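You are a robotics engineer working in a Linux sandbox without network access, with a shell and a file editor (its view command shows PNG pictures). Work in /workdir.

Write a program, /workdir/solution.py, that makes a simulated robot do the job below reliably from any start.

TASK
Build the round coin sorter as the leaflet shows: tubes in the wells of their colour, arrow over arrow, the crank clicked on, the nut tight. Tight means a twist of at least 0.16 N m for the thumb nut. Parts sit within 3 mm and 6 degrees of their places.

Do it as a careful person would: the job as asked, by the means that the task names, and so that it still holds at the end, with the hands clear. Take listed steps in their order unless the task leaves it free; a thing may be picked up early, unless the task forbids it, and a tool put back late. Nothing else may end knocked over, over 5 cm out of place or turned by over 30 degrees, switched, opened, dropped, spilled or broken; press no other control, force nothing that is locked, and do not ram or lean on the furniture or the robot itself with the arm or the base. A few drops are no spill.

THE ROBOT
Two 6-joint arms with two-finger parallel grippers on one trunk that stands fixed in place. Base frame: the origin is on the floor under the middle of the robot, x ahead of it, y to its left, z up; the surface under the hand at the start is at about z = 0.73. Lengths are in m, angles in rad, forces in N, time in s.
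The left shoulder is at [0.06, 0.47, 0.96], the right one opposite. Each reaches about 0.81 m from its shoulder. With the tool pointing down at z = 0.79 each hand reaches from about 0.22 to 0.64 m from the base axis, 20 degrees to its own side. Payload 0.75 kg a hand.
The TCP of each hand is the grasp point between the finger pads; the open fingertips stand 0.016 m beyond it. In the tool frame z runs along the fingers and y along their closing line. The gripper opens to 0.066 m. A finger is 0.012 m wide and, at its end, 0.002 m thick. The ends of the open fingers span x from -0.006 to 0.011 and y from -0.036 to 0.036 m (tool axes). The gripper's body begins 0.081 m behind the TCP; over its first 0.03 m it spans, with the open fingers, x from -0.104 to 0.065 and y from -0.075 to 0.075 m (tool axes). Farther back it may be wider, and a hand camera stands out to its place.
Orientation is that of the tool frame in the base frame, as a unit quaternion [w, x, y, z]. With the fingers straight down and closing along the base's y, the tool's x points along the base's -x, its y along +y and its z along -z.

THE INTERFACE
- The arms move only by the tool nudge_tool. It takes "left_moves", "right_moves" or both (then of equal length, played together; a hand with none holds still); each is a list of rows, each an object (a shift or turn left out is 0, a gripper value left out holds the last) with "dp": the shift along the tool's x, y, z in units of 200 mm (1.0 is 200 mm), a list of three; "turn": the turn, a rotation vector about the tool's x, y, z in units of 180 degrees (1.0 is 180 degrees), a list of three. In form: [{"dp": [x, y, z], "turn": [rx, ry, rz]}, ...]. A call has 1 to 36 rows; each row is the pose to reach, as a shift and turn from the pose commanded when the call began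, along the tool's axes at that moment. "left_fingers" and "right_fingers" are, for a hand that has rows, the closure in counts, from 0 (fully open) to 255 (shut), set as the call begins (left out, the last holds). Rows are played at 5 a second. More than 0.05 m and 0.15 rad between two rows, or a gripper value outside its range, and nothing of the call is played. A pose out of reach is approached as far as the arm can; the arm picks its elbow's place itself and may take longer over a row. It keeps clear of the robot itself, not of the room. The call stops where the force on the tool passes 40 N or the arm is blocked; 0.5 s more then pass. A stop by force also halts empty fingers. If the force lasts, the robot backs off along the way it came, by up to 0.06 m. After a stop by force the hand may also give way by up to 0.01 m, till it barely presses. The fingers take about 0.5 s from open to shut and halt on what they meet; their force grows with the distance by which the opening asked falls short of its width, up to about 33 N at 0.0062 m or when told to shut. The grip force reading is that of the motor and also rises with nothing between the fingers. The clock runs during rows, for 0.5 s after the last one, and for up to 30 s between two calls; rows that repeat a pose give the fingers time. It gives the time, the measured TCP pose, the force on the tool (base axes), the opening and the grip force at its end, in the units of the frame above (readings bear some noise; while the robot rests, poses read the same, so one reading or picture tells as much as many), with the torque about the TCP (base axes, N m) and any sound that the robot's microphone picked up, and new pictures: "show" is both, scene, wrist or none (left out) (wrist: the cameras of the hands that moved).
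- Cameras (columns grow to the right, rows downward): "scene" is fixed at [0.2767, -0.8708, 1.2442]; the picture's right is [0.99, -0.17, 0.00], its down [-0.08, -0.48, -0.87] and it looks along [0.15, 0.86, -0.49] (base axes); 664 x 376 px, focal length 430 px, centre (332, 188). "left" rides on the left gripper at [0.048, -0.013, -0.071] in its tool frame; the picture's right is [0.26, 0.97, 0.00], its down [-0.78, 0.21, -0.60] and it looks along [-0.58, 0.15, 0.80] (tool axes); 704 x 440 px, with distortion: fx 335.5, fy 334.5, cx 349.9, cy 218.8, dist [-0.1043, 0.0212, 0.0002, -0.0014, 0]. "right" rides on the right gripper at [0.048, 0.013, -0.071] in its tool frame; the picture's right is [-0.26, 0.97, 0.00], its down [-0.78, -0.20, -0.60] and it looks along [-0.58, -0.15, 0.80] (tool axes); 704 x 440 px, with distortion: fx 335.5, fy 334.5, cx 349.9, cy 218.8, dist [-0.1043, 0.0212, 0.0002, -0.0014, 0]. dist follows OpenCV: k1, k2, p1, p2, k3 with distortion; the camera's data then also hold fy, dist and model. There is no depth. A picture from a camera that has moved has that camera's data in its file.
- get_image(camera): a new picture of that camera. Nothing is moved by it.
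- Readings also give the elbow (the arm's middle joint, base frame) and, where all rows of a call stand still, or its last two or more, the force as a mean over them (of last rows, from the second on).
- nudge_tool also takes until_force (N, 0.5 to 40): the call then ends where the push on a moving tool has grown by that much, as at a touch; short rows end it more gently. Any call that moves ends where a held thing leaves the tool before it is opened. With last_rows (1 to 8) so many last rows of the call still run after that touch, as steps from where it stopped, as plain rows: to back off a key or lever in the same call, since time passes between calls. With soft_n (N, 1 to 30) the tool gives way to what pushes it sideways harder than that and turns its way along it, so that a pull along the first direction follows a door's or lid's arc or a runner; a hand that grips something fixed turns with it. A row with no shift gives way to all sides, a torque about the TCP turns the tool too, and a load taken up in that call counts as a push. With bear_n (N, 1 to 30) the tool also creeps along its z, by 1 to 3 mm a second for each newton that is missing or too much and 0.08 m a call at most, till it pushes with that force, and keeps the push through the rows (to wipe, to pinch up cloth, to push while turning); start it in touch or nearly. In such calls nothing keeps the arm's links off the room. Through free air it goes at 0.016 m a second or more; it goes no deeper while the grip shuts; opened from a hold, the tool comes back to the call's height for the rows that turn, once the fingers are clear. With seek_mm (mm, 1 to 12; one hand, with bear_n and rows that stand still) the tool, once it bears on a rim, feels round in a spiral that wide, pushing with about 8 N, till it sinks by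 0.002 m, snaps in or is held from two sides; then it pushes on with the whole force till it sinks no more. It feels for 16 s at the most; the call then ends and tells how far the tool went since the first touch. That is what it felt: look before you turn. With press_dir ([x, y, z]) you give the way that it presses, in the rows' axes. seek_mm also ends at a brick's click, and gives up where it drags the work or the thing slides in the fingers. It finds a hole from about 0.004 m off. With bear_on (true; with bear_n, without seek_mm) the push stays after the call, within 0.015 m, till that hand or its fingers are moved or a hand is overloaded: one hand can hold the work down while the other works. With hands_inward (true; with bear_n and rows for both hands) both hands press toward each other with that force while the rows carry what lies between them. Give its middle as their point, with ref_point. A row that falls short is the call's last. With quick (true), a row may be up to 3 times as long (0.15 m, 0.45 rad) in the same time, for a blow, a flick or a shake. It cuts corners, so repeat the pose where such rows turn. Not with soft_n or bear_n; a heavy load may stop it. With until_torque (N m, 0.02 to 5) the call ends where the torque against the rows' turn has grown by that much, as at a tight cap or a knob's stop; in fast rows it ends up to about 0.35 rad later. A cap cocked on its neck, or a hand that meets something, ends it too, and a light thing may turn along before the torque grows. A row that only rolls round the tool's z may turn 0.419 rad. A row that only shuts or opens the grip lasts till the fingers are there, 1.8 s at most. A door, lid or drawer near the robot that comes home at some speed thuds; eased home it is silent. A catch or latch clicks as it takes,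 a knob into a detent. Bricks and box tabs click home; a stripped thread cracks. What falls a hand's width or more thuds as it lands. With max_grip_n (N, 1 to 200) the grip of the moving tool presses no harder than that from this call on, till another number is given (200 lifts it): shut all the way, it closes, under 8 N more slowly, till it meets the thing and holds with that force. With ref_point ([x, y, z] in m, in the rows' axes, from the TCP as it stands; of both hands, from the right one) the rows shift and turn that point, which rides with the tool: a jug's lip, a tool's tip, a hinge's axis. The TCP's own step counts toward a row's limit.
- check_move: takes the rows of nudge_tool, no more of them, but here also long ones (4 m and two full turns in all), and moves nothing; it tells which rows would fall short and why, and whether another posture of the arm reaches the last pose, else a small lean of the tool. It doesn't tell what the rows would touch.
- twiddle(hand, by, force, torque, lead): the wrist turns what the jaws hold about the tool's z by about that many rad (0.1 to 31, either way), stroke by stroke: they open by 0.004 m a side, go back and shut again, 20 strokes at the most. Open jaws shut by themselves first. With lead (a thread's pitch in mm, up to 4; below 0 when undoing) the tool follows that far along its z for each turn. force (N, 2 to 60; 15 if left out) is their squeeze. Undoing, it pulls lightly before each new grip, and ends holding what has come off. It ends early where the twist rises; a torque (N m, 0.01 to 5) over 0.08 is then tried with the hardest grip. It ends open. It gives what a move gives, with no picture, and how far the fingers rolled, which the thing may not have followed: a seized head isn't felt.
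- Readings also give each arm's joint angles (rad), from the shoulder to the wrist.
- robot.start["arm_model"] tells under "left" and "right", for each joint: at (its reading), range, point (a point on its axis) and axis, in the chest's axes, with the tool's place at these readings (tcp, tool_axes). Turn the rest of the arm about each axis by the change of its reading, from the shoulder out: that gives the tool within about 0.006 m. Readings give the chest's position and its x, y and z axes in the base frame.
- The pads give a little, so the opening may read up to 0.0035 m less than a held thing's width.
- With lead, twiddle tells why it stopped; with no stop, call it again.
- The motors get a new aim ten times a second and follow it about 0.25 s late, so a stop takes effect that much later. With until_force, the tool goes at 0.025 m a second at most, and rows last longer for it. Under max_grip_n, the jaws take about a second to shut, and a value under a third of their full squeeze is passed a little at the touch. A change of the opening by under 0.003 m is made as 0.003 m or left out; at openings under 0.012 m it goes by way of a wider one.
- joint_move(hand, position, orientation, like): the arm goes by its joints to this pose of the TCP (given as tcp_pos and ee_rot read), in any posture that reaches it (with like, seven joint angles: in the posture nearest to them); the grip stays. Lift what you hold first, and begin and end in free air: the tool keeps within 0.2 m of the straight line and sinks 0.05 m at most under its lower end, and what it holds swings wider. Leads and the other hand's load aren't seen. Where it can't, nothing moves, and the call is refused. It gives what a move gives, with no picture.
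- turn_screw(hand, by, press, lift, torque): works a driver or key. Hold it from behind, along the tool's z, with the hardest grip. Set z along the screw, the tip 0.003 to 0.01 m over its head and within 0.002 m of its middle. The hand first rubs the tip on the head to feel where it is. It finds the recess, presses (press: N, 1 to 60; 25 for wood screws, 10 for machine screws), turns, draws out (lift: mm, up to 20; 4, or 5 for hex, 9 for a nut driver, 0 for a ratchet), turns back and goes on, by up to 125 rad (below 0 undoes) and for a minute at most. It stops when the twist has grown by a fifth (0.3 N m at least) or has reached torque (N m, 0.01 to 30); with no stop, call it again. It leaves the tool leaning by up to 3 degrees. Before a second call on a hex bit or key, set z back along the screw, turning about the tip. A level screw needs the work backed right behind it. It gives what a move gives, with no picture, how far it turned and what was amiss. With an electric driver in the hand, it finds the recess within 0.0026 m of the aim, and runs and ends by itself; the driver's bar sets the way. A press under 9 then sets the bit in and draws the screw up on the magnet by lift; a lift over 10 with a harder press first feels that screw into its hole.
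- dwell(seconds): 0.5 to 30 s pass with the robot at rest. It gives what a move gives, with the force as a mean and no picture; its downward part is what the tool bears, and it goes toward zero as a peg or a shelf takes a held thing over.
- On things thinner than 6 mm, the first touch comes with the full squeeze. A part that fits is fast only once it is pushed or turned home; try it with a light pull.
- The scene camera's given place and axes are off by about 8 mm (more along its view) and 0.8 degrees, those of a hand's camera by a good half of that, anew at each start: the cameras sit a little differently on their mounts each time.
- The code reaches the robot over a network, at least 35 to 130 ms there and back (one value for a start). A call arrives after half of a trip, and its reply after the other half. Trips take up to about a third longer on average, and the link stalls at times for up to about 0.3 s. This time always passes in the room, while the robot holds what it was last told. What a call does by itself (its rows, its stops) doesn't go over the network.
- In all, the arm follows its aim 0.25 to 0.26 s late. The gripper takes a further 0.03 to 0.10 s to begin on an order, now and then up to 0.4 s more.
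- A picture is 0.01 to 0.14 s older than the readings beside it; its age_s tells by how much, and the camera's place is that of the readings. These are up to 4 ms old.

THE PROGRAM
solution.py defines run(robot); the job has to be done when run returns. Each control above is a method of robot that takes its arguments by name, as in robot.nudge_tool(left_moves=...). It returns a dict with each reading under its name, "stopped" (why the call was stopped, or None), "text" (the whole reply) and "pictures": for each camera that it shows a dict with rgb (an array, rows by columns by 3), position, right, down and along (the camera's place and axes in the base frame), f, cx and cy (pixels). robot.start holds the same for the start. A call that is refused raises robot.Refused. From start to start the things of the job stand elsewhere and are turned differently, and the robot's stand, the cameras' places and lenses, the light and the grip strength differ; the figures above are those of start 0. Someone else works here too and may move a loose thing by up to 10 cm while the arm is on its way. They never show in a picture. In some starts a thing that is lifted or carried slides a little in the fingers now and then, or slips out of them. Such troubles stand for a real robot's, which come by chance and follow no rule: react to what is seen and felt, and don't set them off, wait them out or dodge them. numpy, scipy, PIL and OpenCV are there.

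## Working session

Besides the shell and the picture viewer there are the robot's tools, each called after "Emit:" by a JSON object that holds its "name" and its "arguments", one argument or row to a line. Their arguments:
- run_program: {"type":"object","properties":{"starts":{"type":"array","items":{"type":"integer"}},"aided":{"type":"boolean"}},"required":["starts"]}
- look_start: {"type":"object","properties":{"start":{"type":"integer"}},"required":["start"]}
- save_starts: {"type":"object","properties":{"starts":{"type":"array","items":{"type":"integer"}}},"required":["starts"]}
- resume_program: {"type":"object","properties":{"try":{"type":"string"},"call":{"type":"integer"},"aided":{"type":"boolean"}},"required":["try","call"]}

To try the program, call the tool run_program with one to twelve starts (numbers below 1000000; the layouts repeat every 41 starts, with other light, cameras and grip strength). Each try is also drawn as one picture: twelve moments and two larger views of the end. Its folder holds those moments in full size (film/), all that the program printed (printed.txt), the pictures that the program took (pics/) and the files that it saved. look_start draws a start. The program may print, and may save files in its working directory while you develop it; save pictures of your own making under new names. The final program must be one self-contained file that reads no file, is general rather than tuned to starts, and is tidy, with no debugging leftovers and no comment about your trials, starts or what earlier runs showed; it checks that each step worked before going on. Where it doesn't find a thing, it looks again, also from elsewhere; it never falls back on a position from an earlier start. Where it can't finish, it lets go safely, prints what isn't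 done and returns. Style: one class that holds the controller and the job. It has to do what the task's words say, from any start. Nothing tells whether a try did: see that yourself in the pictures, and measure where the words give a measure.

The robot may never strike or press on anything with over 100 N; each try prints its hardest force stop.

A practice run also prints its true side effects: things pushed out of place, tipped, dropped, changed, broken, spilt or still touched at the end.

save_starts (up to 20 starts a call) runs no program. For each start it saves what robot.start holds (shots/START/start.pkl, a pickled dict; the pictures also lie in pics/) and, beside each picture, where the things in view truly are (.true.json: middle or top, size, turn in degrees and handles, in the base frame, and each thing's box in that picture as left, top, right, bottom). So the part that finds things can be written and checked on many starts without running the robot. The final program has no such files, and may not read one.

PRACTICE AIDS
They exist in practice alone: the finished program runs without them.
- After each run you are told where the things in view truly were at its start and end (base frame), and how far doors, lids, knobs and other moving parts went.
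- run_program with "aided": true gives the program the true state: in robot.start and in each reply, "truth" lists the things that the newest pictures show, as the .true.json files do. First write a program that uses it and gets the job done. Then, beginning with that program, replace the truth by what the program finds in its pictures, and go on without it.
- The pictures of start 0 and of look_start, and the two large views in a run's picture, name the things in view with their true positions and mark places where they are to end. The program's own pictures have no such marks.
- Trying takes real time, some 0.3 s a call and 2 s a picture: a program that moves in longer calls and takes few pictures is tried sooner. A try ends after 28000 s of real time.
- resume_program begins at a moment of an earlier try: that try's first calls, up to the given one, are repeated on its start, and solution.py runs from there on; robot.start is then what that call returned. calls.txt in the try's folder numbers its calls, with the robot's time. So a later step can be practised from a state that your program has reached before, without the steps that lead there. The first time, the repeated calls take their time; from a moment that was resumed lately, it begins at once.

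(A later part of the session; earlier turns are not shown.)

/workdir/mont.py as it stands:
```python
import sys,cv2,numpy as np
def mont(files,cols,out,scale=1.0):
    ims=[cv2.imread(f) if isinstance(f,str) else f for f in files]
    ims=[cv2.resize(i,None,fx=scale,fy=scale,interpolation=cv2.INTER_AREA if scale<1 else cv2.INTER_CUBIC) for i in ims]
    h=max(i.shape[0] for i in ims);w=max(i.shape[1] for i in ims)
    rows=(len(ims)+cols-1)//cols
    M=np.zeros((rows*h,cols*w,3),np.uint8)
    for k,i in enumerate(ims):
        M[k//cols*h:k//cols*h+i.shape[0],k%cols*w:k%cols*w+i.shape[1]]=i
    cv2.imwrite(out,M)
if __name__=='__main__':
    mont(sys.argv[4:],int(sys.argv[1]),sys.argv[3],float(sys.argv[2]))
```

View /workdir/v/m.png

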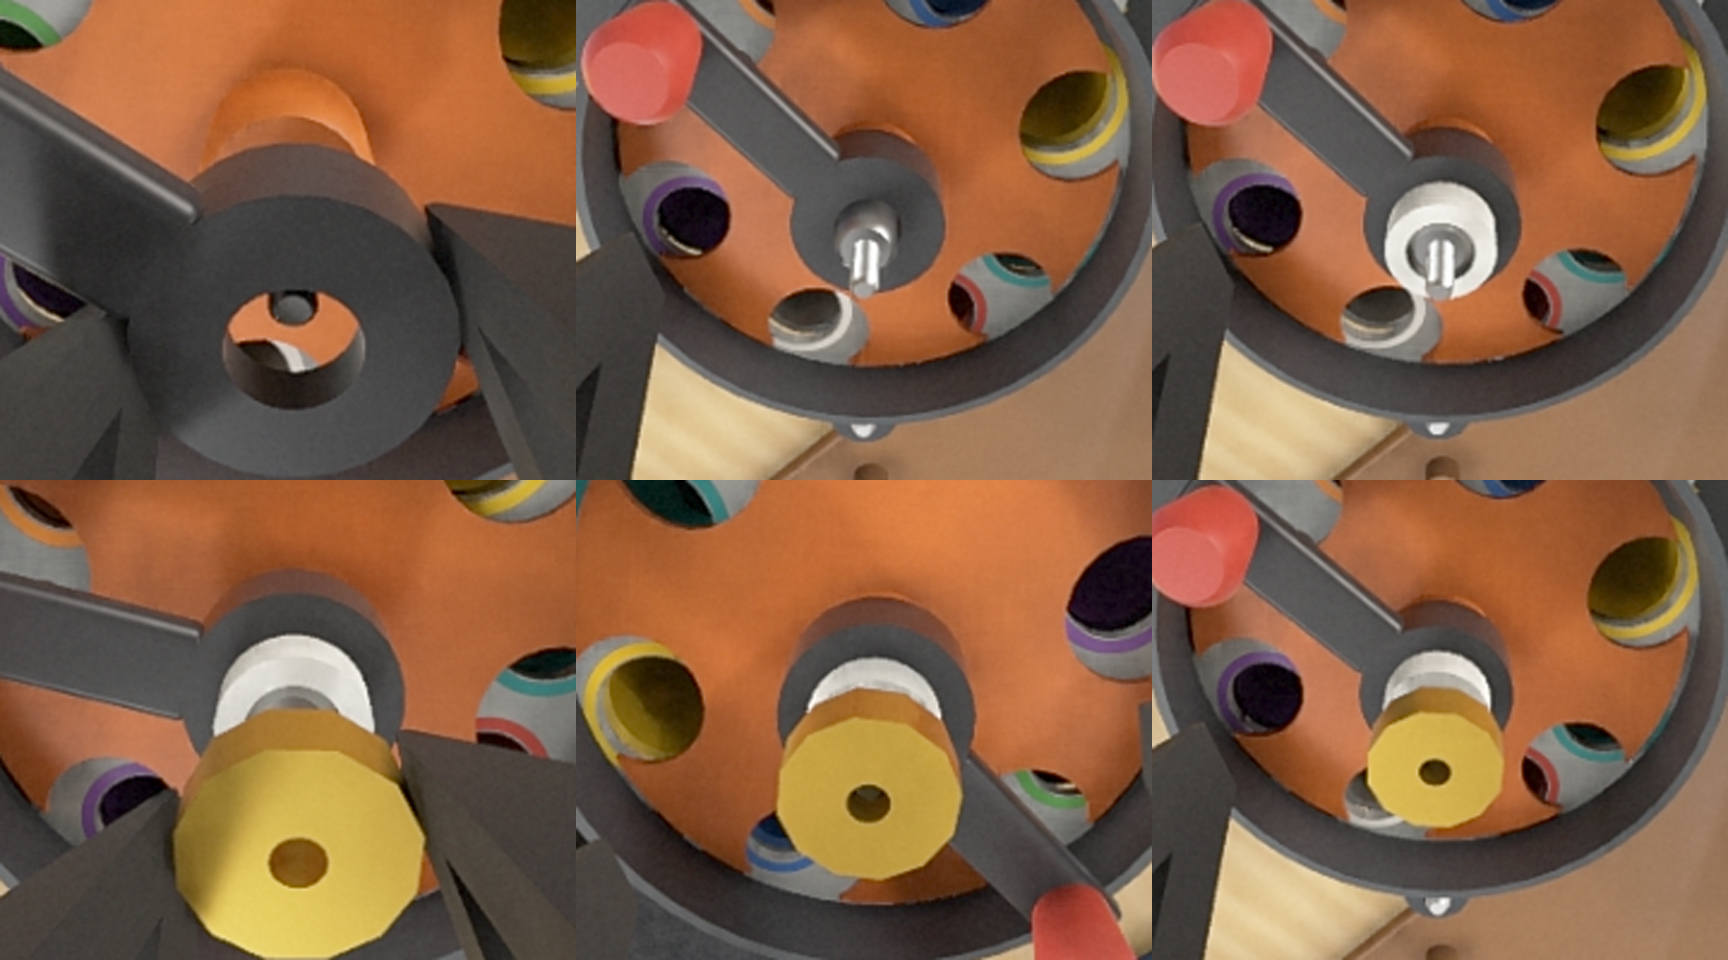

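```bash
cd /workdir && ls && wc -l src/*.py && cat src/a_geom.py
```

```text
ba1.pkl
ba1.py
ba2.pkl
ba2.py
ba3.py
ed.py
err1.py
exp1.py
exp2.py
fing.py
kin.py
lib.py
lib0.py
mk.py
mont.py
pics
runs
sh.py
shots
solution.py
src
start0
t1.py
t2.py
t3.py
v
vis0.py
z0.py
  243 src/a_geom.py
  232 src/b_vision.py
  126 src/c_arm.py
  543 src/d_job.py
   89 src/dev.py
 1233 total
"""Build the round coin sorter with two soft arms and their hand cameras.

Each arm first calibrates itself by looking at the sorter's base from several sides. The base is
pulled to where both arms reach it. Then every part is found by its outline and colour, picked up,
measured in the fingers, lowered into its place and inspected there.

Poses are 4 x 4 matrices, lengths are in m; only the drawings of the parts are in mm.
"""
from types import SimpleNamespace as Record

import cv2
import numpy as np
from scipy.optimize import least_squares
from scipy.spatial.transform import Rotation

MM = 1e-3
DEG = np.pi / 180
UP = np.array([0.0, 0.0, 1.0])


# ---------------------------------------------------------------- poses

def turn(vector):
    return cv2.Rodrigues(np.asarray(vector, float))[0]


def frame(position=(0, 0, 0), rotation=np.eye(3)):
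    pose = np.eye(4)
    pose[:3, :3], pose[:3, 3] = rotation, position
    return pose


def upright(position, yaw=0.0):
    return frame(position, turn(UP * yaw))


def inverse(pose):
    return frame(-pose[:3, :3].T @ pose[:3, 3], pose[:3, :3].T)


def carry(pose, points):
    return np.asarray(points) @ pose[:3, :3].T + pose[:3, 3]


def raised(pose, height):
    return frame(UP * height) @ pose


def moved(pose, step):
    """The pose shifted by step[:3] and turned about its own origin by step[3:], in outer axes."""
    return frame(pose[:3, 3] + step[:3], turn(step[3:]) @ pose[:3, :3])


def step_between(start, end):
    rotation = Rotation.from_matrix(end[:3, :3] @ start[:3, :3].T)
    return np.r_[end[:3, 3] - start[:3, 3], rotation.as_rotvec()]


def yaw_of(pose):
    return np.arctan2(pose[1, 0], pose[0, 0])


def lean_of(pose):
    return np.arccos(np.clip(pose[2, 2], -1, 1))


def wrap(angle, period=2 * np.pi):
    return (angle + period / 2) % period - period / 2


def polar(radius, degrees):
    return radius * np.cos(degrees * DEG), radius * np.sin(degrees * DEG)


def pointing_down(yaw, tilt, lean=0.0):
    """Tool axes with the fingers tilted from straight down toward the heading `yaw`."""
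    return turn(UP * yaw) @ turn([0, -tilt, 0]) @ turn([lean, 0, 0]) @ np.diag([-1.0, 1, -1])


# ---------------------------------------------------------------- drawings of the parts

def arc(x, y, z, radius, start=0, end=360):
    """Samples of an edge: each row holds a point and the edge's direction there."""
    count = int(np.clip(radius * 3, 12, 90) * (end - start) / 360) + 1
    c, s = polar(1, start + (np.arange(count) + 0.5) * (end - start) / count)
    return np.c_[x + radius * c, y + radius * s, np.full(count, z), -s, c, np.zeros(count)]


def line(start, end, spacing=3.0):
    span = np.subtract(end, start)
    length = np.linalg.norm(span)
    along = np.linspace(0.18, 0.82, max(3, int(0.64 * length / spacing)))
    return np.c_[start + along[:, None] * span, np.tile(span / length, (len(along), 1))]


def outline(corners, z, spacing=3.0):
    points = [(x, y, z) for x, y in corners]
    return np.vstack([line(a, b, spacing) for a, b in zip(points, points[1:] + points[:1])])


def cylinder(x, y, radius, low, high, holes=(), outlined=False):
    """An upright solid with round holes; `outlined` if its two sides show as edges."""
    return Record(centre=np.array([x, y]) * MM, radius=radius * MM, low=low * MM, high=high * MM,
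                  holes=np.reshape(holes, (-1, 3)) * MM, outlined=outlined)


def shape(edges, solids, colour, painted, period, **handling):
    """A part: its edges, the upright cylinders it is made of, and points that show its colour.

    `period` is the turn after which it looks the same (0 for a round part).
    """
    edges = np.vstack(edges) * [MM, MM, MM, 1, 1, 1]
    return Record(edges=edges, solids=solids, colour=np.array(colour, float),
                  painted=np.vstack(painted)[:, :3] * MM, period=period * DEG,
                  height=max(s.high for s in solids), **handling)


def seat(x, y, z):
    return frame(np.array([x, y, z]) * MM)


def axial_grips(height, yaws=range(-180, 180, 10)):
    """Ways to take a round part: the point between the pads, and the hand's heading."""
    return [(np.array([0, 0, height]) * MM, yaw * DEG) for yaw in yaws]


# name: direction of its well on the base, the coin's diameter, colour; in the leaflet's order
TUBES = {
    'purple tube': (-22.5, 23.43, (135, 70, 170)), 'green tube': (292.5, 21.4, (85, 155, 60)),
    'orange tube': (247.5, 20.3, (235, 125, 40)), 'blue tube': (202.5, 18.0, (55, 105, 190)),
    'yellow tube': (157.5, 28.4, (235, 195, 35)), 'teal tube': (112.5, 27.3, (50, 155, 145)),
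    'red tube': (67.5, 25.9, (200, 55, 45)), 'white tube': (22.5, 24.5, (215, 210, 205))}
PILLARS = {'first pillar': -45, 'second pillar': 45, 'third pillar': 225, 'fourth pillar': 135}
WELLS = [(*polar(52, angle), coin / 2) for angle, coin, _ in TUBES.values()]
CORNERS = (45, 135, 225, 315)


def draw_base():
    edges = [arc(x, y, 0, coin + 3.65) for x, y, coin in WELLS]
    edges += [arc(*polar(88, a), 0, 4.3) for a in CORNERS]
    label = np.array([(4.55, 9.07), (-4.55, 9.07), (-4.55, -9.07), (4.55, -9.07)])
    edges += [outline(label + (1.5 * x, 1.5 * y), 0, 2.2) for x, y, _ in WELLS]
    edges += [outline([(-93.35, 0), (-79.9, -8.3), (-79.9, 8.3)], 0, 1.8),
              outline([(90, 90), (-95, 90), (-95, -90), (90, -90)], 0, 6)]
    webs = [(np.array([*polar(48, a), -2]) * MM, (a + flip) * DEG)
            for a in (0, 225, 270, 315) for flip in (0, 180)]
    solids = [cylinder(0, 0, 82, -22, 0, [(x, y, coin + 3.65) for x, y, coin in WELLS])]
    solids += [cylinder(*polar(88, a), 28, -22, 0) for a in CORNERS]
    return shape(edges, solids, (72, 74, 78),
                 [arc(0, 0, 0, 20), [(*polar(73, a), 0, 0, 0, 0) for a in CORNERS]], 360,
                 grips=webs, width=14 * MM, seat=seat(0, 0, 0))


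def draw_tube(angle, coin, colour):
    inner, outer = coin / 2 + 0.1, coin / 2 + 3.1
    return shape([arc(0, 0, 75, inner), arc(0, 0, 75, outer), arc(0, 0, 3, outer)],
                 [cylinder(0, 0, outer, 3, 75, [(0, 0, inner)], True)], colour,
                 [arc(0, 0, 75, inner + 1.5)[::3]], 0, grips=axial_grips(66), width=2 * outer * MM,
                 seat=seat(*polar(52, angle), -16.7), entry=16.7 * MM)


def draw_pillar(angle):
    return shape([arc(0, 0, 78, 7), arc(0, 0, 14, 7), arc(0, 0, 92, 2.5)],
                 [cylinder(0, 0, 4, 0, 14), cylinder(0, 0, 7, 14, 78, (), True),
                  cylinder(0, 0, 4, 78, 90, (), True)],
                 (190, 170, 160), [[(0, 0, z) for z in range(35, 90, 8)]], 0,
                 grips=axial_grips(66), width=14 * MM, seat=seat(*polar(88, angle), -14),
                 entry=14 * MM)


def draw_ears():
    edges = [arc(*polar(88, a), 4, 4.95) for a in CORNERS]
    edges += [arc(*polar(88, a), 4, 10.8, a - 90, a + 90) for a in CORNERS]
    solids = [cylinder(*polar(r, a), 10.8, 0, 4, [(*polar(88, a), 4.95)])
              for a in CORNERS for r in (80, 88)]
    return edges, solids


def draw_plate():
    edges, solids = draw_ears()
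    edges += [arc(x, y, 4, coin + rim) for x, y, coin in WELLS for rim in (0, 3.5)]
    edges += [arc(0, 0, 4, 74, a + 14, a + 76) for a in (45, 225, 315)]
    edges += [outline([(-88, 0), (-74.5, -9), (-74.5, 9)], 4, 2),
              arc(0, 0, 4, 7), arc(0, 0, 49, 7), arc(0, 0, 64.5, 3)]
    solids += [cylinder(0, 0, 74, 0, 4, WELLS), cylinder(-78, 0, 9, 0, 4),
               cylinder(0, 0, 7, 4, 49, (), True), cylinder(0, 0, 3, 49, 64.5, (), True)]
    return shape(edges, solids, (215, 212, 205), [arc(0, 0, 4, 24)[::6]], 360,
                 grips=axial_grips(28), width=14 * MM, seat=seat(0, 0, 64), entry=14 * MM)


def draw_ring():
    edges, solids = draw_ears()
    edges += [arc(0, 0, 24, 72), arc(0, 0, 24, 68.9), arc(0, 0, 0, 68.9)]
    solids += [cylinder(0, 0, 72, 0, 24, [(0, 0, 68.9)], True)]
    # The ring is taken by its wall just ahead of an ear, which the hand's camera then sees.
    wall = [(np.array([*polar(70.45, a + side * off), 13]) * MM, (a + side * (off + 90)) * DEG)
            for a in CORNERS for off in (16, 22) for side in (-1, 1)]
    return shape(edges, solids, (55, 56, 60), [arc(0, 0, 23, 70.45)[::6]], 90,
                 grips=wall, width=3 * MM, seat=seat(0, 0, 68), entry=10 * MM)


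def draw_wheel():
    notches = range(30, 390, 60)
    edges = [arc(*polar(54.8, a), 3, 15.26, a + 63, a + 297) for a in notches]
    edges += [arc(0, 0, 3, 65.75, a + 15, a + 45) for a in notches]
    edges += [arc(0, 0, 26, 12.4), arc(0, 0, 26, 7.4)]
    solids = [cylinder(0, 0, 65.75, 0, 3, [(*polar(54.8, a), 15.26) for a in notches]),
              cylinder(0, 0, 13.9, 3, 25, [(0, 0, 7.4)], True)]
    return shape(edges, solids, (230, 115, 55), [arc(0, 0, 3, 30)[::6]], 60,
                 grips=axial_grips(14), width=27.8 * MM, seat=seat(0, 0, 68), entry=45 * MM)


def draw_crank():
    edges = [arc(0, 0, 16, 18), arc(0, 0, 16, 7.6), arc(0, 0, 0, 18, -60, 240),
             arc(0, -60, 35.7, 10), arc(0, -60, 18, 10), arc(0, -60, 40.8, 7)]
    edges += [line((x, -14, 14.4), (x, -56, 14.4)) for x in (-7.7, 7.7)]
    solids = [cylinder(0, 0, 18, 0, 16, [(0, 0, 7.6)], True), cylinder(0, -60, 10, 18, 37, (), True)]
    arm = [cylinder(0, -y, 7.7, 8, 14.4) for y in range(22, 64, 8)]
    return shape(edges, solids + arm, (210, 55, 50), [arc(0, -60, 40, 4)[::2]], 360,
                 grips=axial_grips(9, range(50, 131, 10)) + axial_grips(9, range(-130, -49, 10)),
                 width=36 * MM, seat=seat(0, 0, 94), entry=19 * MM)


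def draw_collar():
    return shape([arc(0, 0, 10, 12), arc(0, 0, 10, 7.5), arc(0, 0, 0, 12)],
                 [cylinder(0, 0, 12, 0, 10, [(0, 0, 7.5)], True)], (220, 218, 212),
                 [arc(0, 0, 10, 9.7)[::3]], 0, grips=axial_grips(9), width=24 * MM,
                 seat=seat(0, 0, 110), entry=3 * MM)


def draw_nut():
    return shape([arc(0, 0, 14, 13.8), arc(0, 0, 14, 3.25), arc(0, 0, 0, 13.8)],
                 [cylinder(0, 0, 13.8, 0, 14, [(0, 0, 3.25)], True)], (205, 165, 60),
                 [arc(0, 0, 14, 8.5)[::3]], 0, grips=axial_grips(9), width=27.4 * MM,
                 seat=seat(0, 0, 120), entry=8.5 * MM)


SHAPES = {'base': draw_base(),
          **{name: draw_tube(*data) for name, data in TUBES.items()},
          **{name: draw_pillar(angle) for name, angle in PILLARS.items()},
          'gauge plate': draw_plate(), 'hopper ring': draw_ring(), 'coin wheel': draw_wheel(),
          'crank': draw_crank(), 'collar': draw_collar(), 'thumb nut': draw_nut()}
PARTS = list(SHAPES)[1:]
```

```bash
cd /workdir && cat src/b_vision.py
```

```text
# ---------------------------------------------------------------- vision

# Convex pieces that cover a finger, in tool axes and mm; y counts outward from its pad.
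FINGER_HULLS = (
    [(8, 0, 16), (8, 2, 16), (-2, 0, 16), (-2, 2, 16), (15, 18, -20), (-10, 18, -20),
     (20, 4, -65), (-17, 4, -65), (20, 30, -50), (-17, 30, -65)],
    [(x, y, z) for y in (5, 27)
     for x, z in ((15, -25), (24, -39), (28.5, -48), (29, -54), (25, -68), (-10, -68))])


def camera_pose(picture):
    axes = np.array([picture['right'], picture['down'], picture['along']]).T
    return frame(picture['position'], Rotation.from_matrix(axes).as_matrix())


def pixels(view, points):
    """Where points given in the camera's axes show in the picture."""
    depth = np.maximum(points[..., 2], 1e-3)
    x, y = points[..., 0] / depth, points[..., 1] / depth
    r2 = np.minimum(x * x + y * y, 4)
    fx, fy, cx, cy, k1, k2, p1, p2, k3 = view.lens
    gain = 1 + r2 * (k1 + r2 * (k2 + r2 * k3))
    return np.stack([(x * gain + 2 * p1 * x * y + p2 * (r2 + 2 * x * x)) * fx + cx,
                     (y * gain + p1 * (r2 + 2 * y * y) + 2 * p2 * x * y) * fy + cy], -1)


def sample(image, uv, mode=cv2.INTER_LINEAR):
    rows = np.ascontiguousarray(uv, np.float32).reshape(len(uv), -1, 2)
    values = [cv2.remap(image, rows[i:i + 30000], None, mode) for i in range(0, len(rows), 30000)]
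    return np.concatenate(values).reshape(uv.shape[:-1] + image.shape[2:])


def make_view(picture, tool, mount, opening, gains, margin):
    """A picture with its camera's pose, and the part of it that the fingers leave free."""
    image = cv2.GaussianBlur(picture['rgb'].astype(np.float32), (0, 0), 0.7) * np.float32(gains)
    lens = [picture['f'], picture['fy'], picture['cx'] - 0.5, picture['cy'] - 0.5, *picture['dist']]
    view = Record(image=image, lens=[float(v) for v in lens], tool=tool, camera=tool @ mount,
                  fields={})
    free = np.zeros(image.shape[:2], np.uint8)
    free[2:-2, 2:-2] = 1
    for side in (-1, 1):
        for hull in FINGER_HULLS:
            corners = (np.array(hull) * MM + [0, opening / 2, 0]) * [1, side, 1]
            points = np.linspace(corners[:, None], corners[None], 5).reshape(-1, 3)
            points = carry(inverse(mount), points)
            points = points[points[:, 2] > 0.3 * np.hypot(points[:, 0], points[:, 1])]
            hull = cv2.convexHull(pixels(view, points).astype(np.int32))
            cv2.fillConvexPoly(free, hull, 0)
            cv2.polylines(free, [hull], True, 0, 2 * margin)
    view.free = free
    return view


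def edge_field(view, blur):
    """The directions of the picture's edges (as doubled angles), spread over `blur` pixels."""
    if blur not in view.fields:
        root = 16 * np.sqrt(view.image + 8)
        gx, gy = cv2.Sobel(root, -1, 1, 0) / 8, cv2.Sobel(root, -1, 0, 1) / 8
        field = np.dstack([(gx * gx - gy * gy).sum(2), 2 * (gx * gy).sum(2)])
        field *= (view.free / (np.linalg.norm(field, axis=2) + 40))[..., None]
        view.fields[blur] = cv2.GaussianBlur(field, (0, 0), blur)
    return view.fields[blur]


def hidden_by(solid, points, eye, margin):
    """Which points the cylinder, grown by `margin`, hides from the eye (all in its own axes)."""
    ray, start = eye - points, points[:, :2] - solid.centre
    a = (ray[:, :2] ** 2).sum(1) + 1e-12
    b = (start * ray[:, :2]).sum(1)
    chord = np.sqrt(np.maximum(b * b - a * ((start ** 2).sum(1) - (solid.radius + margin) ** 2), 0))
    levels = np.sort((np.array([[solid.low + 0.2 * MM], [solid.high - 0.2 * MM]]) - points[:, 2])
                     / (ray[:, 2] + 1e-12), axis=0)
    enter = np.maximum(np.maximum((-b - chord) / a, levels[0]), 0)
    leave = np.minimum(np.minimum((-b + chord) / a, levels[1]), 1)
    hidden = leave > enter
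    for *centre, radius in solid.holes:
        ends = points[:, :2] + np.stack([enter, leave])[..., None] * ray[:, :2]
        hidden &= np.linalg.norm(ends - centre, axis=2).max(0) > radius - margin
    return hidden


def contour(view, things, others=()):
    """The edges of things, given as (shape, pose), that neither they nor the others hide."""
    eye, samples, owners = view.camera[:3, 3], [], []
    for index, (form, pose) in enumerate(things):
        edges = [form.edges]
        for solid in form.solids:
            if solid.outlined:
                x, y = carry(inverse(pose), eye)[:2] - solid.centre
                spread = np.arccos(min(solid.radius / (np.hypot(x, y) + 1e-9), 1))
                for angle in np.arctan2(y, x) + np.array([-spread, spread]):
                    foot = solid.centre + polar(solid.radius, angle / DEG)
                    if spread > 0.1:
                        edges.append(line((*foot, solid.low), (*foot, solid.high), 2.5 * MM))
        edges = np.vstack(edges)
        samples.append(np.c_[carry(pose, edges[:, :3]), edges[:, 3:] @ pose[:3, :3].T])
        owners.append(np.full(len(edges), index))
    samples, owners = np.vstack(samples), np.concatenate(owners)
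    keep = np.ones(len(samples), bool)
    for index, (form, pose) in enumerate([*things, *others]):
        points, local_eye = carry(inverse(pose), samples[:, :3]), carry(inverse(pose), eye)
        margin = np.where(owners == index, -0.3 * MM, 0.8 * MM)
        for solid in form.solids:
            keep[keep] = ~hidden_by(solid, points[keep], local_eye, margin[keep])
    return samples[keep]


def trace(view, samples, placings):
    """Pixels and unit normals of edge samples under each of a stack of placings."""
    to_camera = (inverse(view.camera) @ placings).astype(samples.dtype)
    axes = to_camera[:, :3, :3].transpose(0, 2, 1)
    points = samples[:, :3] @ axes + to_camera[:, None, :3, 3]
    uv = pixels(view, points)
    along = pixels(view, points + 0.3 * MM * (samples[:, 3:] @ axes)) - uv
    along /= np.hypot(along[..., :1], along[..., 1:]) + 1e-9
    return uv, np.stack([along[..., 1], -along[..., 0]], -1)


def colour_match(view, form, poses):
    """How well, from 0 to 1, the picture has the part's colour where each pose would put it."""
    to_camera = inverse(view.camera) @ poses
    uv = pixels(view, form.painted @ to_camera[:, :3, :3].transpose(0, 2, 1)
                + to_camera[:, None, :3, 3])
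    free = sample(view.free, uv, cv2.INTER_NEAREST)
    seen, wanted = sample(view.image, uv) + 6, form.colour + 6
    hue = np.linalg.norm(seen / seen.sum(-1, keepdims=True) - wanted / wanted.sum(), axis=-1)
    light = np.log(seen.sum(-1) / wanted.sum())
    likeness = np.exp(-0.5 * (hue / 0.1) ** 2 - 0.5 * (light / 0.8) ** 2)
    return (likeness * free).sum(1) / np.maximum(free.sum(1), 0.25 * free.shape[1])


def best_poses(view, form, poses, spacing, count, others=()):
    """The few well separated poses of a stack under which the part's edges fit the picture best."""
    middle = poses[len(poses) // 2]
    samples = contour(view, [(form, middle)], others)
    if len(samples) < 8:
        return []
    samples = samples[np.linspace(0, len(samples) - 1, min(len(samples), 120)).astype(int)]
    distance = np.linalg.norm(samples[:, :3] - view.camera[:3, 3], axis=1).mean()
    field = edge_field(view, round(float(np.clip(0.5 * spacing * view.lens[0] / distance, 1, 5))))
    scores = []
    for chunk in np.array_split(poses, len(poses) // 4000 + 1):
        uv, normal = trace(view, samples.astype(np.float32), chunk @ inverse(middle))
        nx, ny, edge = normal[..., 0], normal[..., 1], sample(field, uv)
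        seen = sample(view.free, uv, cv2.INTER_NEAREST).sum(1)
        agreement = edge[..., 0] * (nx * nx - ny * ny) + edge[..., 1] * 2 * nx * ny
        scores.append(agreement.sum(1) / np.sqrt(np.maximum(seen, 10)))
    scores, best = np.concatenate(scores), []
    while len(best) < count and scores.max() > 0:
        best.append(poses[scores.argmax()])
        scores[np.linalg.norm(poses[:, :3, 3] - best[-1][:3, 3], axis=1) < 2.5 * spacing] = 0
    return best


def nearest_edges(view, uv, normal, reach):
    """How far along each normal the picture has an edge, and whether it has one at all."""
    steps = np.arange(-reach - 1, reach + 1.01, 0.5)
    path = uv[:, None] + steps[:, None] * normal[:, None]
    sideways = normal[:, None, ::-1] * [1, -1]
    left, mid, right = (sample(view.image, path + k * sideways) for k in (-1, 0, 1))
    profile = (left + mid + right) / 3
    slope = np.linalg.norm(profile[:, 2:] - profile[:, :-2], axis=2)
    before, here, after = slope[:, :-2], slope[:, 1:-1], slope[:, 2:]
    across = np.linalg.norm(right - left, axis=2)[:, 2:-2] / 2
    peak = (here >= before) & (here > after) & (here > 1.7 * across) & (here > 2.5)
    peak &= sample(view.free, path[:, 2:-2], cv2.INTER_NEAREST) > 0
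    merit = peak * np.sqrt(here) * np.exp(-0.5 * (steps[2:-2] / reach) ** 2)
    pick = (np.arange(len(uv)), merit.argmax(1))
    a, b, c = before[pick], here[pick], after[pick]
    return steps[2:-2][pick[1]] + 0.25 * (a - c) / np.minimum(a - 2 * b + c, -1e-6), peak[pick]


def fit(view, things, spread, others=(), reaches=(6, 4, 3, 2, 2), pivot=None):
    """Move things as one body until their edges lie on the picture's.

    `spread` tells how far they may plausibly shift, and turn about the pivot (six values). The
    result holds that step, the first thing's pose, the number of edge samples in view, and the
    share of them that the picture confirms.
    """
    first = things[0][1]
    origin = frame(first[:3, 3] if pivot is None else pivot)
    total, prior = np.zeros(6), np.diag(1 / np.square(spread))
    result = Record(step=total, pose=first, seen=0, share=0.0, whole=0.0)
    for reach in reaches:
        pose = moved(origin, total)
        shift = pose @ inverse(origin)
        samples = contour(view, [(form, shift @ at) for form, at in things], others)
        if len(samples) < 8:
            break
        probes = [moved(origin, total + 1e-5 * e) @ inverse(pose) for e in np.eye(7, 6, -1)]
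        uv, normal = trace(view, samples, np.array(probes))
        seen = sample(view.free, uv[0], cv2.INTER_NEAREST) > 0
        if seen.sum() < 8:
            break
        uv, normal = uv[:, seen], normal[0, seen]
        offset, found = nearest_edges(view, uv[0], normal, reach)
        jacobian = ((uv[1:] - uv[0]) * normal).sum(2).T / 1e-5
        step = np.zeros(6)
        for _ in range(6):
            miss = (offset - jacobian @ step) / max(0.5, reach / 3)
            weighted = jacobian.T * found / (1 + miss ** 2) ** 2 / 0.5 ** 2
            step = np.linalg.solve(weighted @ jacobian + prior, weighted @ offset - prior @ total)
        total = total + step
        confirmed = found & (np.abs(offset - jacobian @ step) < 0.9)
        result = Record(step=total, pose=moved(origin, total) @ inverse(origin) @ first,
                        seen=int(seen.sum()), share=confirmed.mean(), whole=seen.mean())
    return result


def sightings(view, form, centre, radius, yaws, spread, others=(), count=3):
    """Fits of a part that stands upright near `centre`, the most convincing first."""
    spacing = 3 * MM if radius > 30 * MM else 1.5 * MM
    x, y = np.mgrid[-radius:radius + 1e-6:spacing, -radius:radius + 1e-6:spacing].reshape(2, -1)
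    spots = centre + np.c_[x, y, 0 * x]
    if form.period:
        spots, yaws = np.tile(spots, (len(yaws), 1)), np.repeat(yaws, len(spots))
    else:
        toward = view.camera[:3, 3] - spots
        yaws = np.arctan2(toward[:, 1], toward[:, 0])
    poses = np.tile(np.eye(4), (len(spots), 1, 1))
    poses[:, :3, 3] = spots
    poses[:, 0, 0] = poses[:, 1, 1] = np.cos(yaws)
    poses[:, 1, 0], poses[:, 0, 1] = np.sin(yaws), -np.sin(yaws)
    poses = poses[colour_match(view, form, poses) > 0.3]
    fits = []
    for pose in best_poses(view, form, poses, spacing, count, others) if len(poses) else ():
        found = fit(view, [(form, pose)], spread, others, (8, 6, 4, 3, 2, 2))
        found.colour = colour_match(view, form, found.pose[None])[0]
        fits.append(found)
    return sorted(fits, key=lambda f: -f.share * np.sqrt(f.seen * f.colour))
```

```bash
cd /workdir && cat src/c_arm.py && cat src/dev.py && cat mk.py && cat lib.py && cat ed.py
```

```text
# ---------------------------------------------------------------- arms

JOINTS = [0, 1, 3, 4, 5, 6]   # the readings that belong to real joints
HAND_LENGTH = 0.2             # from the wrist's centre to the TCP
REACH = 0.586                 # from the shoulder to the wrist's centre, the elbow still bent

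STIFFNESS = np.array([150, 600, 400, 80, 80, 40])   # of the joints, in N m per rad
SINKING = np.array([0, 1, 0, 0, 0, 0])              # the joints' directions as the hand goes down

# An arm's calibration: joint offsets, the camera's shift and turn on its mount, the sag of four
# joints per metre of lever, and the shift of the whole arm. These are their plausible sizes.
CALIBRATION_SPREAD = np.r_[0.02, 0.02, 0.02, [0.06] * 3, [0.004] * 3, [0.006] * 3, [0.015] * 4,
                           0.004, 0.004, 0.006]


def make_arm(side, start):
    model, chest = start['arm_model'][side], np.array(start['chest position'])
    axes = np.array(model['axis'])[JOINTS]
    tool = frame(chest + model['tcp'],
                 Rotation.from_matrix(np.transpose(model['tool_axes'])).as_matrix())
    points, zero = chest + np.array(model['point'])[JOINTS], np.array(model['at'])[JOINTS]
    return Record(side=side, axes=axes / np.linalg.norm(axes, axis=1)[:, None], points=points,
                  zero=zero, tool=tool, shoulder=points[1], calibration=np.zeros(19),
                  mount=inverse(tool) @ camera_pose(start['pictures'][side]),
                  joints=zero, command=None, direction=np.zeros(6), friction=np.zeros((2, 6)), gains=np.ones(3),
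                  calibrated=False, held=None, grip=None)


def forward(arm, joints):
    """The tool's pose as the robot reckons it, and its Jacobian."""
    pose, axes, points = np.eye(4), [], []
    for axis, point, angle in zip(arm.axes, arm.points, joints - arm.zero):
        axes.append(pose[:3, :3] @ axis)
        points.append(carry(pose, point))
        rotation = turn(axis * angle)
        pose = pose @ frame(point - rotation @ point, rotation)
    pose = pose @ arm.tool
    return pose, np.vstack([np.cross(axes, pose[:3, 3] - points).T, np.transpose(axes)])


def true_forward(arm, joints, calibration=None):
    """Where the tool really is at these joint readings, and its Jacobian."""
    c = arm.calibration if calibration is None else calibration
    sag = forward(arm, joints)[1][2] * np.r_[0, c[12:16], 0]
    pose, jacobian = forward(arm, joints + c[:6] + sag)
    return frame(c[16:]) @ pose, jacobian


def true_mount(arm, calibration=None):
    return moved(arm.mount, (arm.calibration if calibration is None else calibration)[6:12])


def solve_joints(arm, model, pose, joints):
    """Joint angles near the given ones at which `model` puts the tool at the pose."""
    for _ in range(25):
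        now, jacobian = model(arm, joints)
        step = np.linalg.solve(jacobian.T @ jacobian + 1e-7 * np.eye(6),
                               jacobian.T @ step_between(now, pose))
        joints = joints + step / max(1, np.abs(step).max() / 0.4)
        if np.abs(step).max() < 1e-5:
            break
    return joints


def stretch(arm, pose):
    return np.linalg.norm(carry(pose, [0, 0, -HAND_LENGTH]) - arm.shoulder)


def within_reach(arm, pose, pivot=None, limit=REACH):
    """The pose, tilted about the pivot (else the TCP) as far as it takes for the arm to reach it."""
    pivot = pose[:3, 3] if pivot is None else pivot
    axis = np.cross(pivot - arm.shoulder, UP)
    axis /= np.linalg.norm(axis)
    for _ in range(40):
        excess = stretch(arm, pose) - limit
        if excess < 1e-4:
            break
        pose = frame(pivot, turn(axis * min(excess / 0.3, 0.05))) @ frame(-pivot) @ pose
    return pose


def heading(arm, point):
    return np.arctan2(point[1] - arm.shoulder[1], point[0] - arm.shoulder[0])


def lead(arm, joints, direction):
    """By how much each joint's command must lead it to overcome weight and friction."""
    weight = forward(arm, joints)[1][2] * [0, 0.048, 0.02, 0, 0.01, 0]
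    friction = np.array([2.7, 7, 2.5, 1.5, 2.5, 2.5]) * 1e-3 + np.abs(weight) * [0, 0.55, 0.2, 0, 0, 0]
    return weight + direction * friction + np.where(direction > 0, *arm.friction)


def fine_step(arm, point, wanted):
    """A small joint step, without the stiff-running shoulder, that moves the tool's `point`."""
    tool, jacobian = true_forward(arm, arm.joints)
    jacobian[:3] += np.cross(jacobian[3:].T, carry(tool, point) - tool[:3, 3]).T
    jacobian[:, 1] = 0
    weights = 1 / np.array([0.2 * MM, 0.2 * MM, 2 * MM, 0.7 * DEG, 0.7 * DEG, 0.2 * DEG])
    return np.linalg.lstsq(jacobian * weights[:, None], wanted * weights, rcond=None)[0]


def hand_points(opening):
    """Points on the surface of the fingers, the gripper's body and the camera, in tool axes."""
    points = []
    for depth in (0, 4, 8, 12, 16, 22, 28, 36):
        far, near, thick = -1.5 - 0.36 * depth, 8.4 + 0.2 * depth, 2.5 + 0.44 * depth
        points += [(x, side * (opening / MM / 2 + y), 16 - depth) for side in (-1, 1)
                   for x, y in ((far, 0), (near, 0), (near, thick), (3, thick), (far, 2.5))]
    points += [(x, y, -81) for x in range(-104, 66, 24) for y in range(-75, 76, 25)]
    points += [(x, y, z) for x, z in ((66, -57), (48, -70)) for y in range(-36, 37, 8)]
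    return np.array(points) * MM


def clearance(points, things):
    """The least distance of each set of points from things given as (shape, pose)."""
    least = np.full(points.shape[:-2], 0.1)
    for form, pose in things:
        local = carry(inverse(pose), points)
        for solid in form.solids:
            radial = np.linalg.norm(local[..., :2] - solid.centre, axis=-1) - solid.radius
            for *centre, radius in solid.holes:
                radial = np.maximum(radial, radius - np.linalg.norm(local[..., :2] - centre, axis=-1))
            least = np.minimum(least, np.maximum(radial, local[..., 2] - solid.high).min(-1))
    return least


# ================= dev harness =================
import pickle, time, traceback, functools
np.set_printoptions(suppress=True, linewidth=220, precision=1)
LOG = []; LENIENT = True
_fit = fit
class Tap:
    def __init__(s, r): s.r = r; s.n = 0; s.start = r.start; s.Refused = r.Refused; s.t = r.start['t']
    def __getattr__(s, k):
        f = getattr(s.r, k)
        def g(**kw):
            o = f(**kw); s.n += 1; s.t = o.get('t', s.t)
            if o.get('stopped'): print('   !! stopped', s.n, o['stopped'])
            for l in o['text'].split('\n'):
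                if any(w in l.lower() for w in ('sound', 'heard', 'click', 'thud', 'crack')): print('   ~~', s.n, l)
            if k in ('twiddle',): print(o['text'][:400])
            return o
        return g
def mm(v): return np.round(np.asarray(v) * 1000, 1)
def ps(T): return 'None' if T is None else '%s y%.1f l%.1f' % (mm(T[:3, 3]), yaw_of(T) / DEG, lean_of(T) / DEG)
def fs(f): return 'n%d s%.2f d%s r%s' % (f.seen, f.share, mm(f.step[:3]), f.step[3:] / DEG)
class Dev(CoinSorterBuilder):
    def say(s, *a): print('[%d %.0f]' % (s.robot.n, s.robot.t), *a)
    def state(s): return {k: v for k, v in vars(s).items() if k != 'robot'}
    def check(s, tag):
        pickle.dump(s.state(), open('ck_%s.pkl' % tag.replace(' ', '_'), 'wb')); s.say('== checkpoint', tag)
    def look(s, arm):
        v = super().look(arm); import sys
        LOG.append(dict(n=s.robot.n, by=sys._getframe(1).f_code.co_name + '/' + sys._getframe(2).f_code.co_name, side=arm.side, joints=v.joints, cal=arm.calibration.copy(), opening=arm.opening, gains=arm.gains.copy(),
                        poses=dict(s.poses), built=list(s.built), held=arm.held, grip=arm.grip, tool=v.tool, camera=v.camera))
        return v
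    def follow(s, arm, path, free=True, opening=None):
        q0 = arm.joints; r = super().follow(arm, path, free, opening)
        if VERBOSE > 1:
            e = step_between(true_forward(arm, np.array(path[-1]))[0], s.tool(arm))
            s.say('      mv', arm.side[0], len(path), 'dq', np.round((path[-1] - q0) * 1000).astype(int), 'miss', mm(arm.joints - path[-1]), 'xyz', mm(e[:3]), 'F', s.reading[arm.side + '_contact_force'])
        return r
    def play(s, arm, commands, opening=None):
        r = super().play(arm, commands, opening); import sys
        f = sys._getframe(1); by = f.f_code.co_name
        if VERBOSE > 1 and by in ('settle', 'lower', 'press'):
            g, p = f.f_locals.get('goal', np.eye(4)), f.f_locals.get('point', np.zeros(3))
            s.say('      mv', by, len(commands), mm(carry(s.tool(arm), p) - carry(g, p)), step_between(g, s.tool(arm))[3:] / DEG, 'off', mm(arm.command - arm.joints), s.reading[arm.side + '_contact_force'])
        return r
    def settle(s, arm, goal, point, tol):
        n = s.robot.n; super().settle(arm, goal, point, tol)
        if VERBOSE: s.say('   settle', s.robot.n - n, mm(carry(s.tool(arm), point) - carry(goal, point)), step_between(goal, s.tool(arm))[3:] / DEG)
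    def lower(s, arm, goal, point, *a, **k):
        r = super().lower(arm, goal, point, *a, **k)
        if VERBOSE: s.say('   lower', a, mm(carry(s.tool(arm), point) - carry(goal, point)), step_between(goal, s.tool(arm))[3:] / DEG, 'off', mm(arm.command - arm.joints), s.reading[arm.side + '_contact_force'], s.reading[arm.side + '_opening'])
        return r
    def spot(s, view, name, centre, radius, **k):
        old = s.poses.get(name); r = super().spot(view, name, centre, radius, **k)
        if r is not None or radius < .1: s.say('  spot', name, ps(r), '' if old is None or r is None else mm(r[:3, 3] - old[:3, 3]))
        return r
    def sight_base(s, view, *a):
        r = super().sight_base(view, *a)
        if VERBOSE or r is None: s.say('  base', view.arm.side, ps(r))
        return r
    def calibrate(s, arm, views):
        super().calibrate(arm, views); c = arm.calibration
        s.say('cal', arm.side, 'misfit %.1f' % s.solve_calibration(), c[:6] / DEG, mm(c[6:9]), c[9:12] / DEG, mm(c[12:16]), mm(c[16:]), 'gains', np.round(arm.gains * 100), ps(s.poses['base']))
    def working_spot(s):
        r = super().working_spot(); s.say('spot for base', ps(r)); return r
    def plan_grip(s, arm, name, goal):
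        g = super().plan_grip(arm, name, goal)
        if VERBOSE: s.say('  plan', name, arm.side, 'yaw %.0f tilt %.0f' % (np.arctan2(-g[0, 1], g[1, 1]) / DEG, 180 - lean_of(g) / DEG), 'stretch %.3f %.3f' % (stretch(arm, s.poses[name] @ g), stretch(arm, goal @ g)))
        return g
    def grasp(s, arm, name, tool):
        r = super().grasp(arm, name, tool); s.say('  grasp', name, r, mm(arm.opening), mm(SHAPES[name].width)); return r
    def check_sorter(s, *a, **k):
        f = super().check_sorter(*a, **k); s.say('  sorter', fs(f)); return f
    def check_grip(s, view):
        f = super().check_grip(view); s.say('  grip', fs(f)); return f
    def inspect(s, arm, name):
        r = super().inspect(arm, name); e = step_between(s.seat_of(name), s.poses[name]) if name in s.poses else np.zeros(6)
        s.say('INSPECT', name, r, mm(e[:3]), e[3:] / DEG); return r or LENIENT
    def mount(s, name):
        s.check(name); super().mount(name)
def run(robot):
    t0 = time.time()
    if STATE:
        b = Dev.__new__(Dev); vars(b).update(pickle.loads(STATE)); b.robot = Tap(robot); b.robot.n = CALL0; b.note(robot.start)
    else:
        pickle.dump(robot.start, open('start.pkl', 'wb')); b = Dev(Tap(robot))
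    try: script(b)
    except Exception: traceback.print_exc(file=__import__('sys').stdout)
    pickle.dump(LOG, open('log.pkl', 'wb')); b.check('end'); print('real %.0f s' % (time.time() - t0))
"""mk.py 'script body' [verbose] [checkpoint file, call]  -> solution.py (dev build)"""
import sys,textwrap
src=''.join(open('/workdir/src/%s.py'%f).read() for f in('a_geom','b_vision','c_arm','d_job','dev'))
st=open(sys.argv[3],'rb').read() if len(sys.argv)>3 else None
src+='VERBOSE=%s\nCALL0=%s\nSTATE=%r\ndef script(b):\n%s\n'%(sys.argv[2] if len(sys.argv)>2 else 0,sys.argv[4] if st else 0,st,textwrap.indent(sys.argv[1],'    '))
compile(src,'s','exec');open('/workdir/solution.py','w').write(src)
import pickle,sys,time
from mont import mont
for f in 'a_geom','b_vision','c_arm': exec(compile(open('/workdir/src/%s.py'%f).read(),f,'exec'))
np.set_printoptions(suppress=True,linewidth=200,precision=2)
def overlay(view,things,others=(),S=2,crop=None,im=None,col=(0,255,0)):
    if im is None:
        im=np.clip(view.image[:,:,::-1],0,255).astype(np.uint8); im[cv2.dilate(view.free,None)>view.free]=(255,0,255)
        im=cv2.resize(im,None,fx=S,fy=S,interpolation=cv2.INTER_CUBIC)
    M=contour(view,things,others); uv,n=trace(view,M,np.eye(4)[None]);uv=uv[0]
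    for p in uv:
        if np.abs(p).max()<3000: cv2.circle(im,tuple(int(a) for a in np.round(((p+.5)*S-.5)*16)),12,col,-1,cv2.LINE_AA,4)
    if crop:
        c=np.clip(((uv.max(0)+uv.min(0))/2*S).astype(int),crop,np.array(im.shape[1::-1])-crop); im=im[c[1]-crop:c[1]+crop,c[0]-crop:c[0]+crop]
    return im
import glob,json,os
def load(run):
    d=glob.glob('/workdir/runs/%s*'%run)[0]; L=pickle.load(open(d+'/log.pkl','rb'))
    F=sorted(glob.glob(d+'/pics/*.json'),key=lambda f:int(os.path.basename(f).split('_')[0])); F=[(f,json.load(open(f))) for f in F if 'true' not in f]
    k=len(F)-1
    for e in L[::-1]:
        while not F[k][0].endswith(e['side']+'.json'): k-=1
        e['file'],e['json']=F[k][0][:-5]+'.png',F[k][1]; k-=1
    return {e['n']:e for e in L}
def getview(e):
    j=dict(e['json']); j['rgb']=cv2.imread(e['file'])[:,:,::-1]
    return make_view(j,e['tool'],inverse(e['tool'])@e['camera'],e['opening'],e['gains'],4)
def th(e,names): return [(SHAPES[n],e['poses'][n]) for n in names]
def mm(v): return np.round(np.asarray(v)*1000,1)
def fs(f): return 'n%d s%.2f d%s r%s' % (f.seen, f.share, mm(f.step[:3]), f.step[3:] / DEG)
def sub(f,a,b,n=1):
    s=open(f).read(); assert s.count(a)>=1,(f,a); open(f,'w').write(s.replace(a,b) if n==0 else s.replace(a,b,n))
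def between(f,a,b,new):
    s=open(f).read(); i=s.index(a); j=s.index(b,i) if b else len(s); open(f,'w').write(s[:i]+new+s[j:])
A,B,C,D,V='src/a_geom.py','src/b_vision.py','src/c_arm.py','src/d_job.py','src/dev.py'
```

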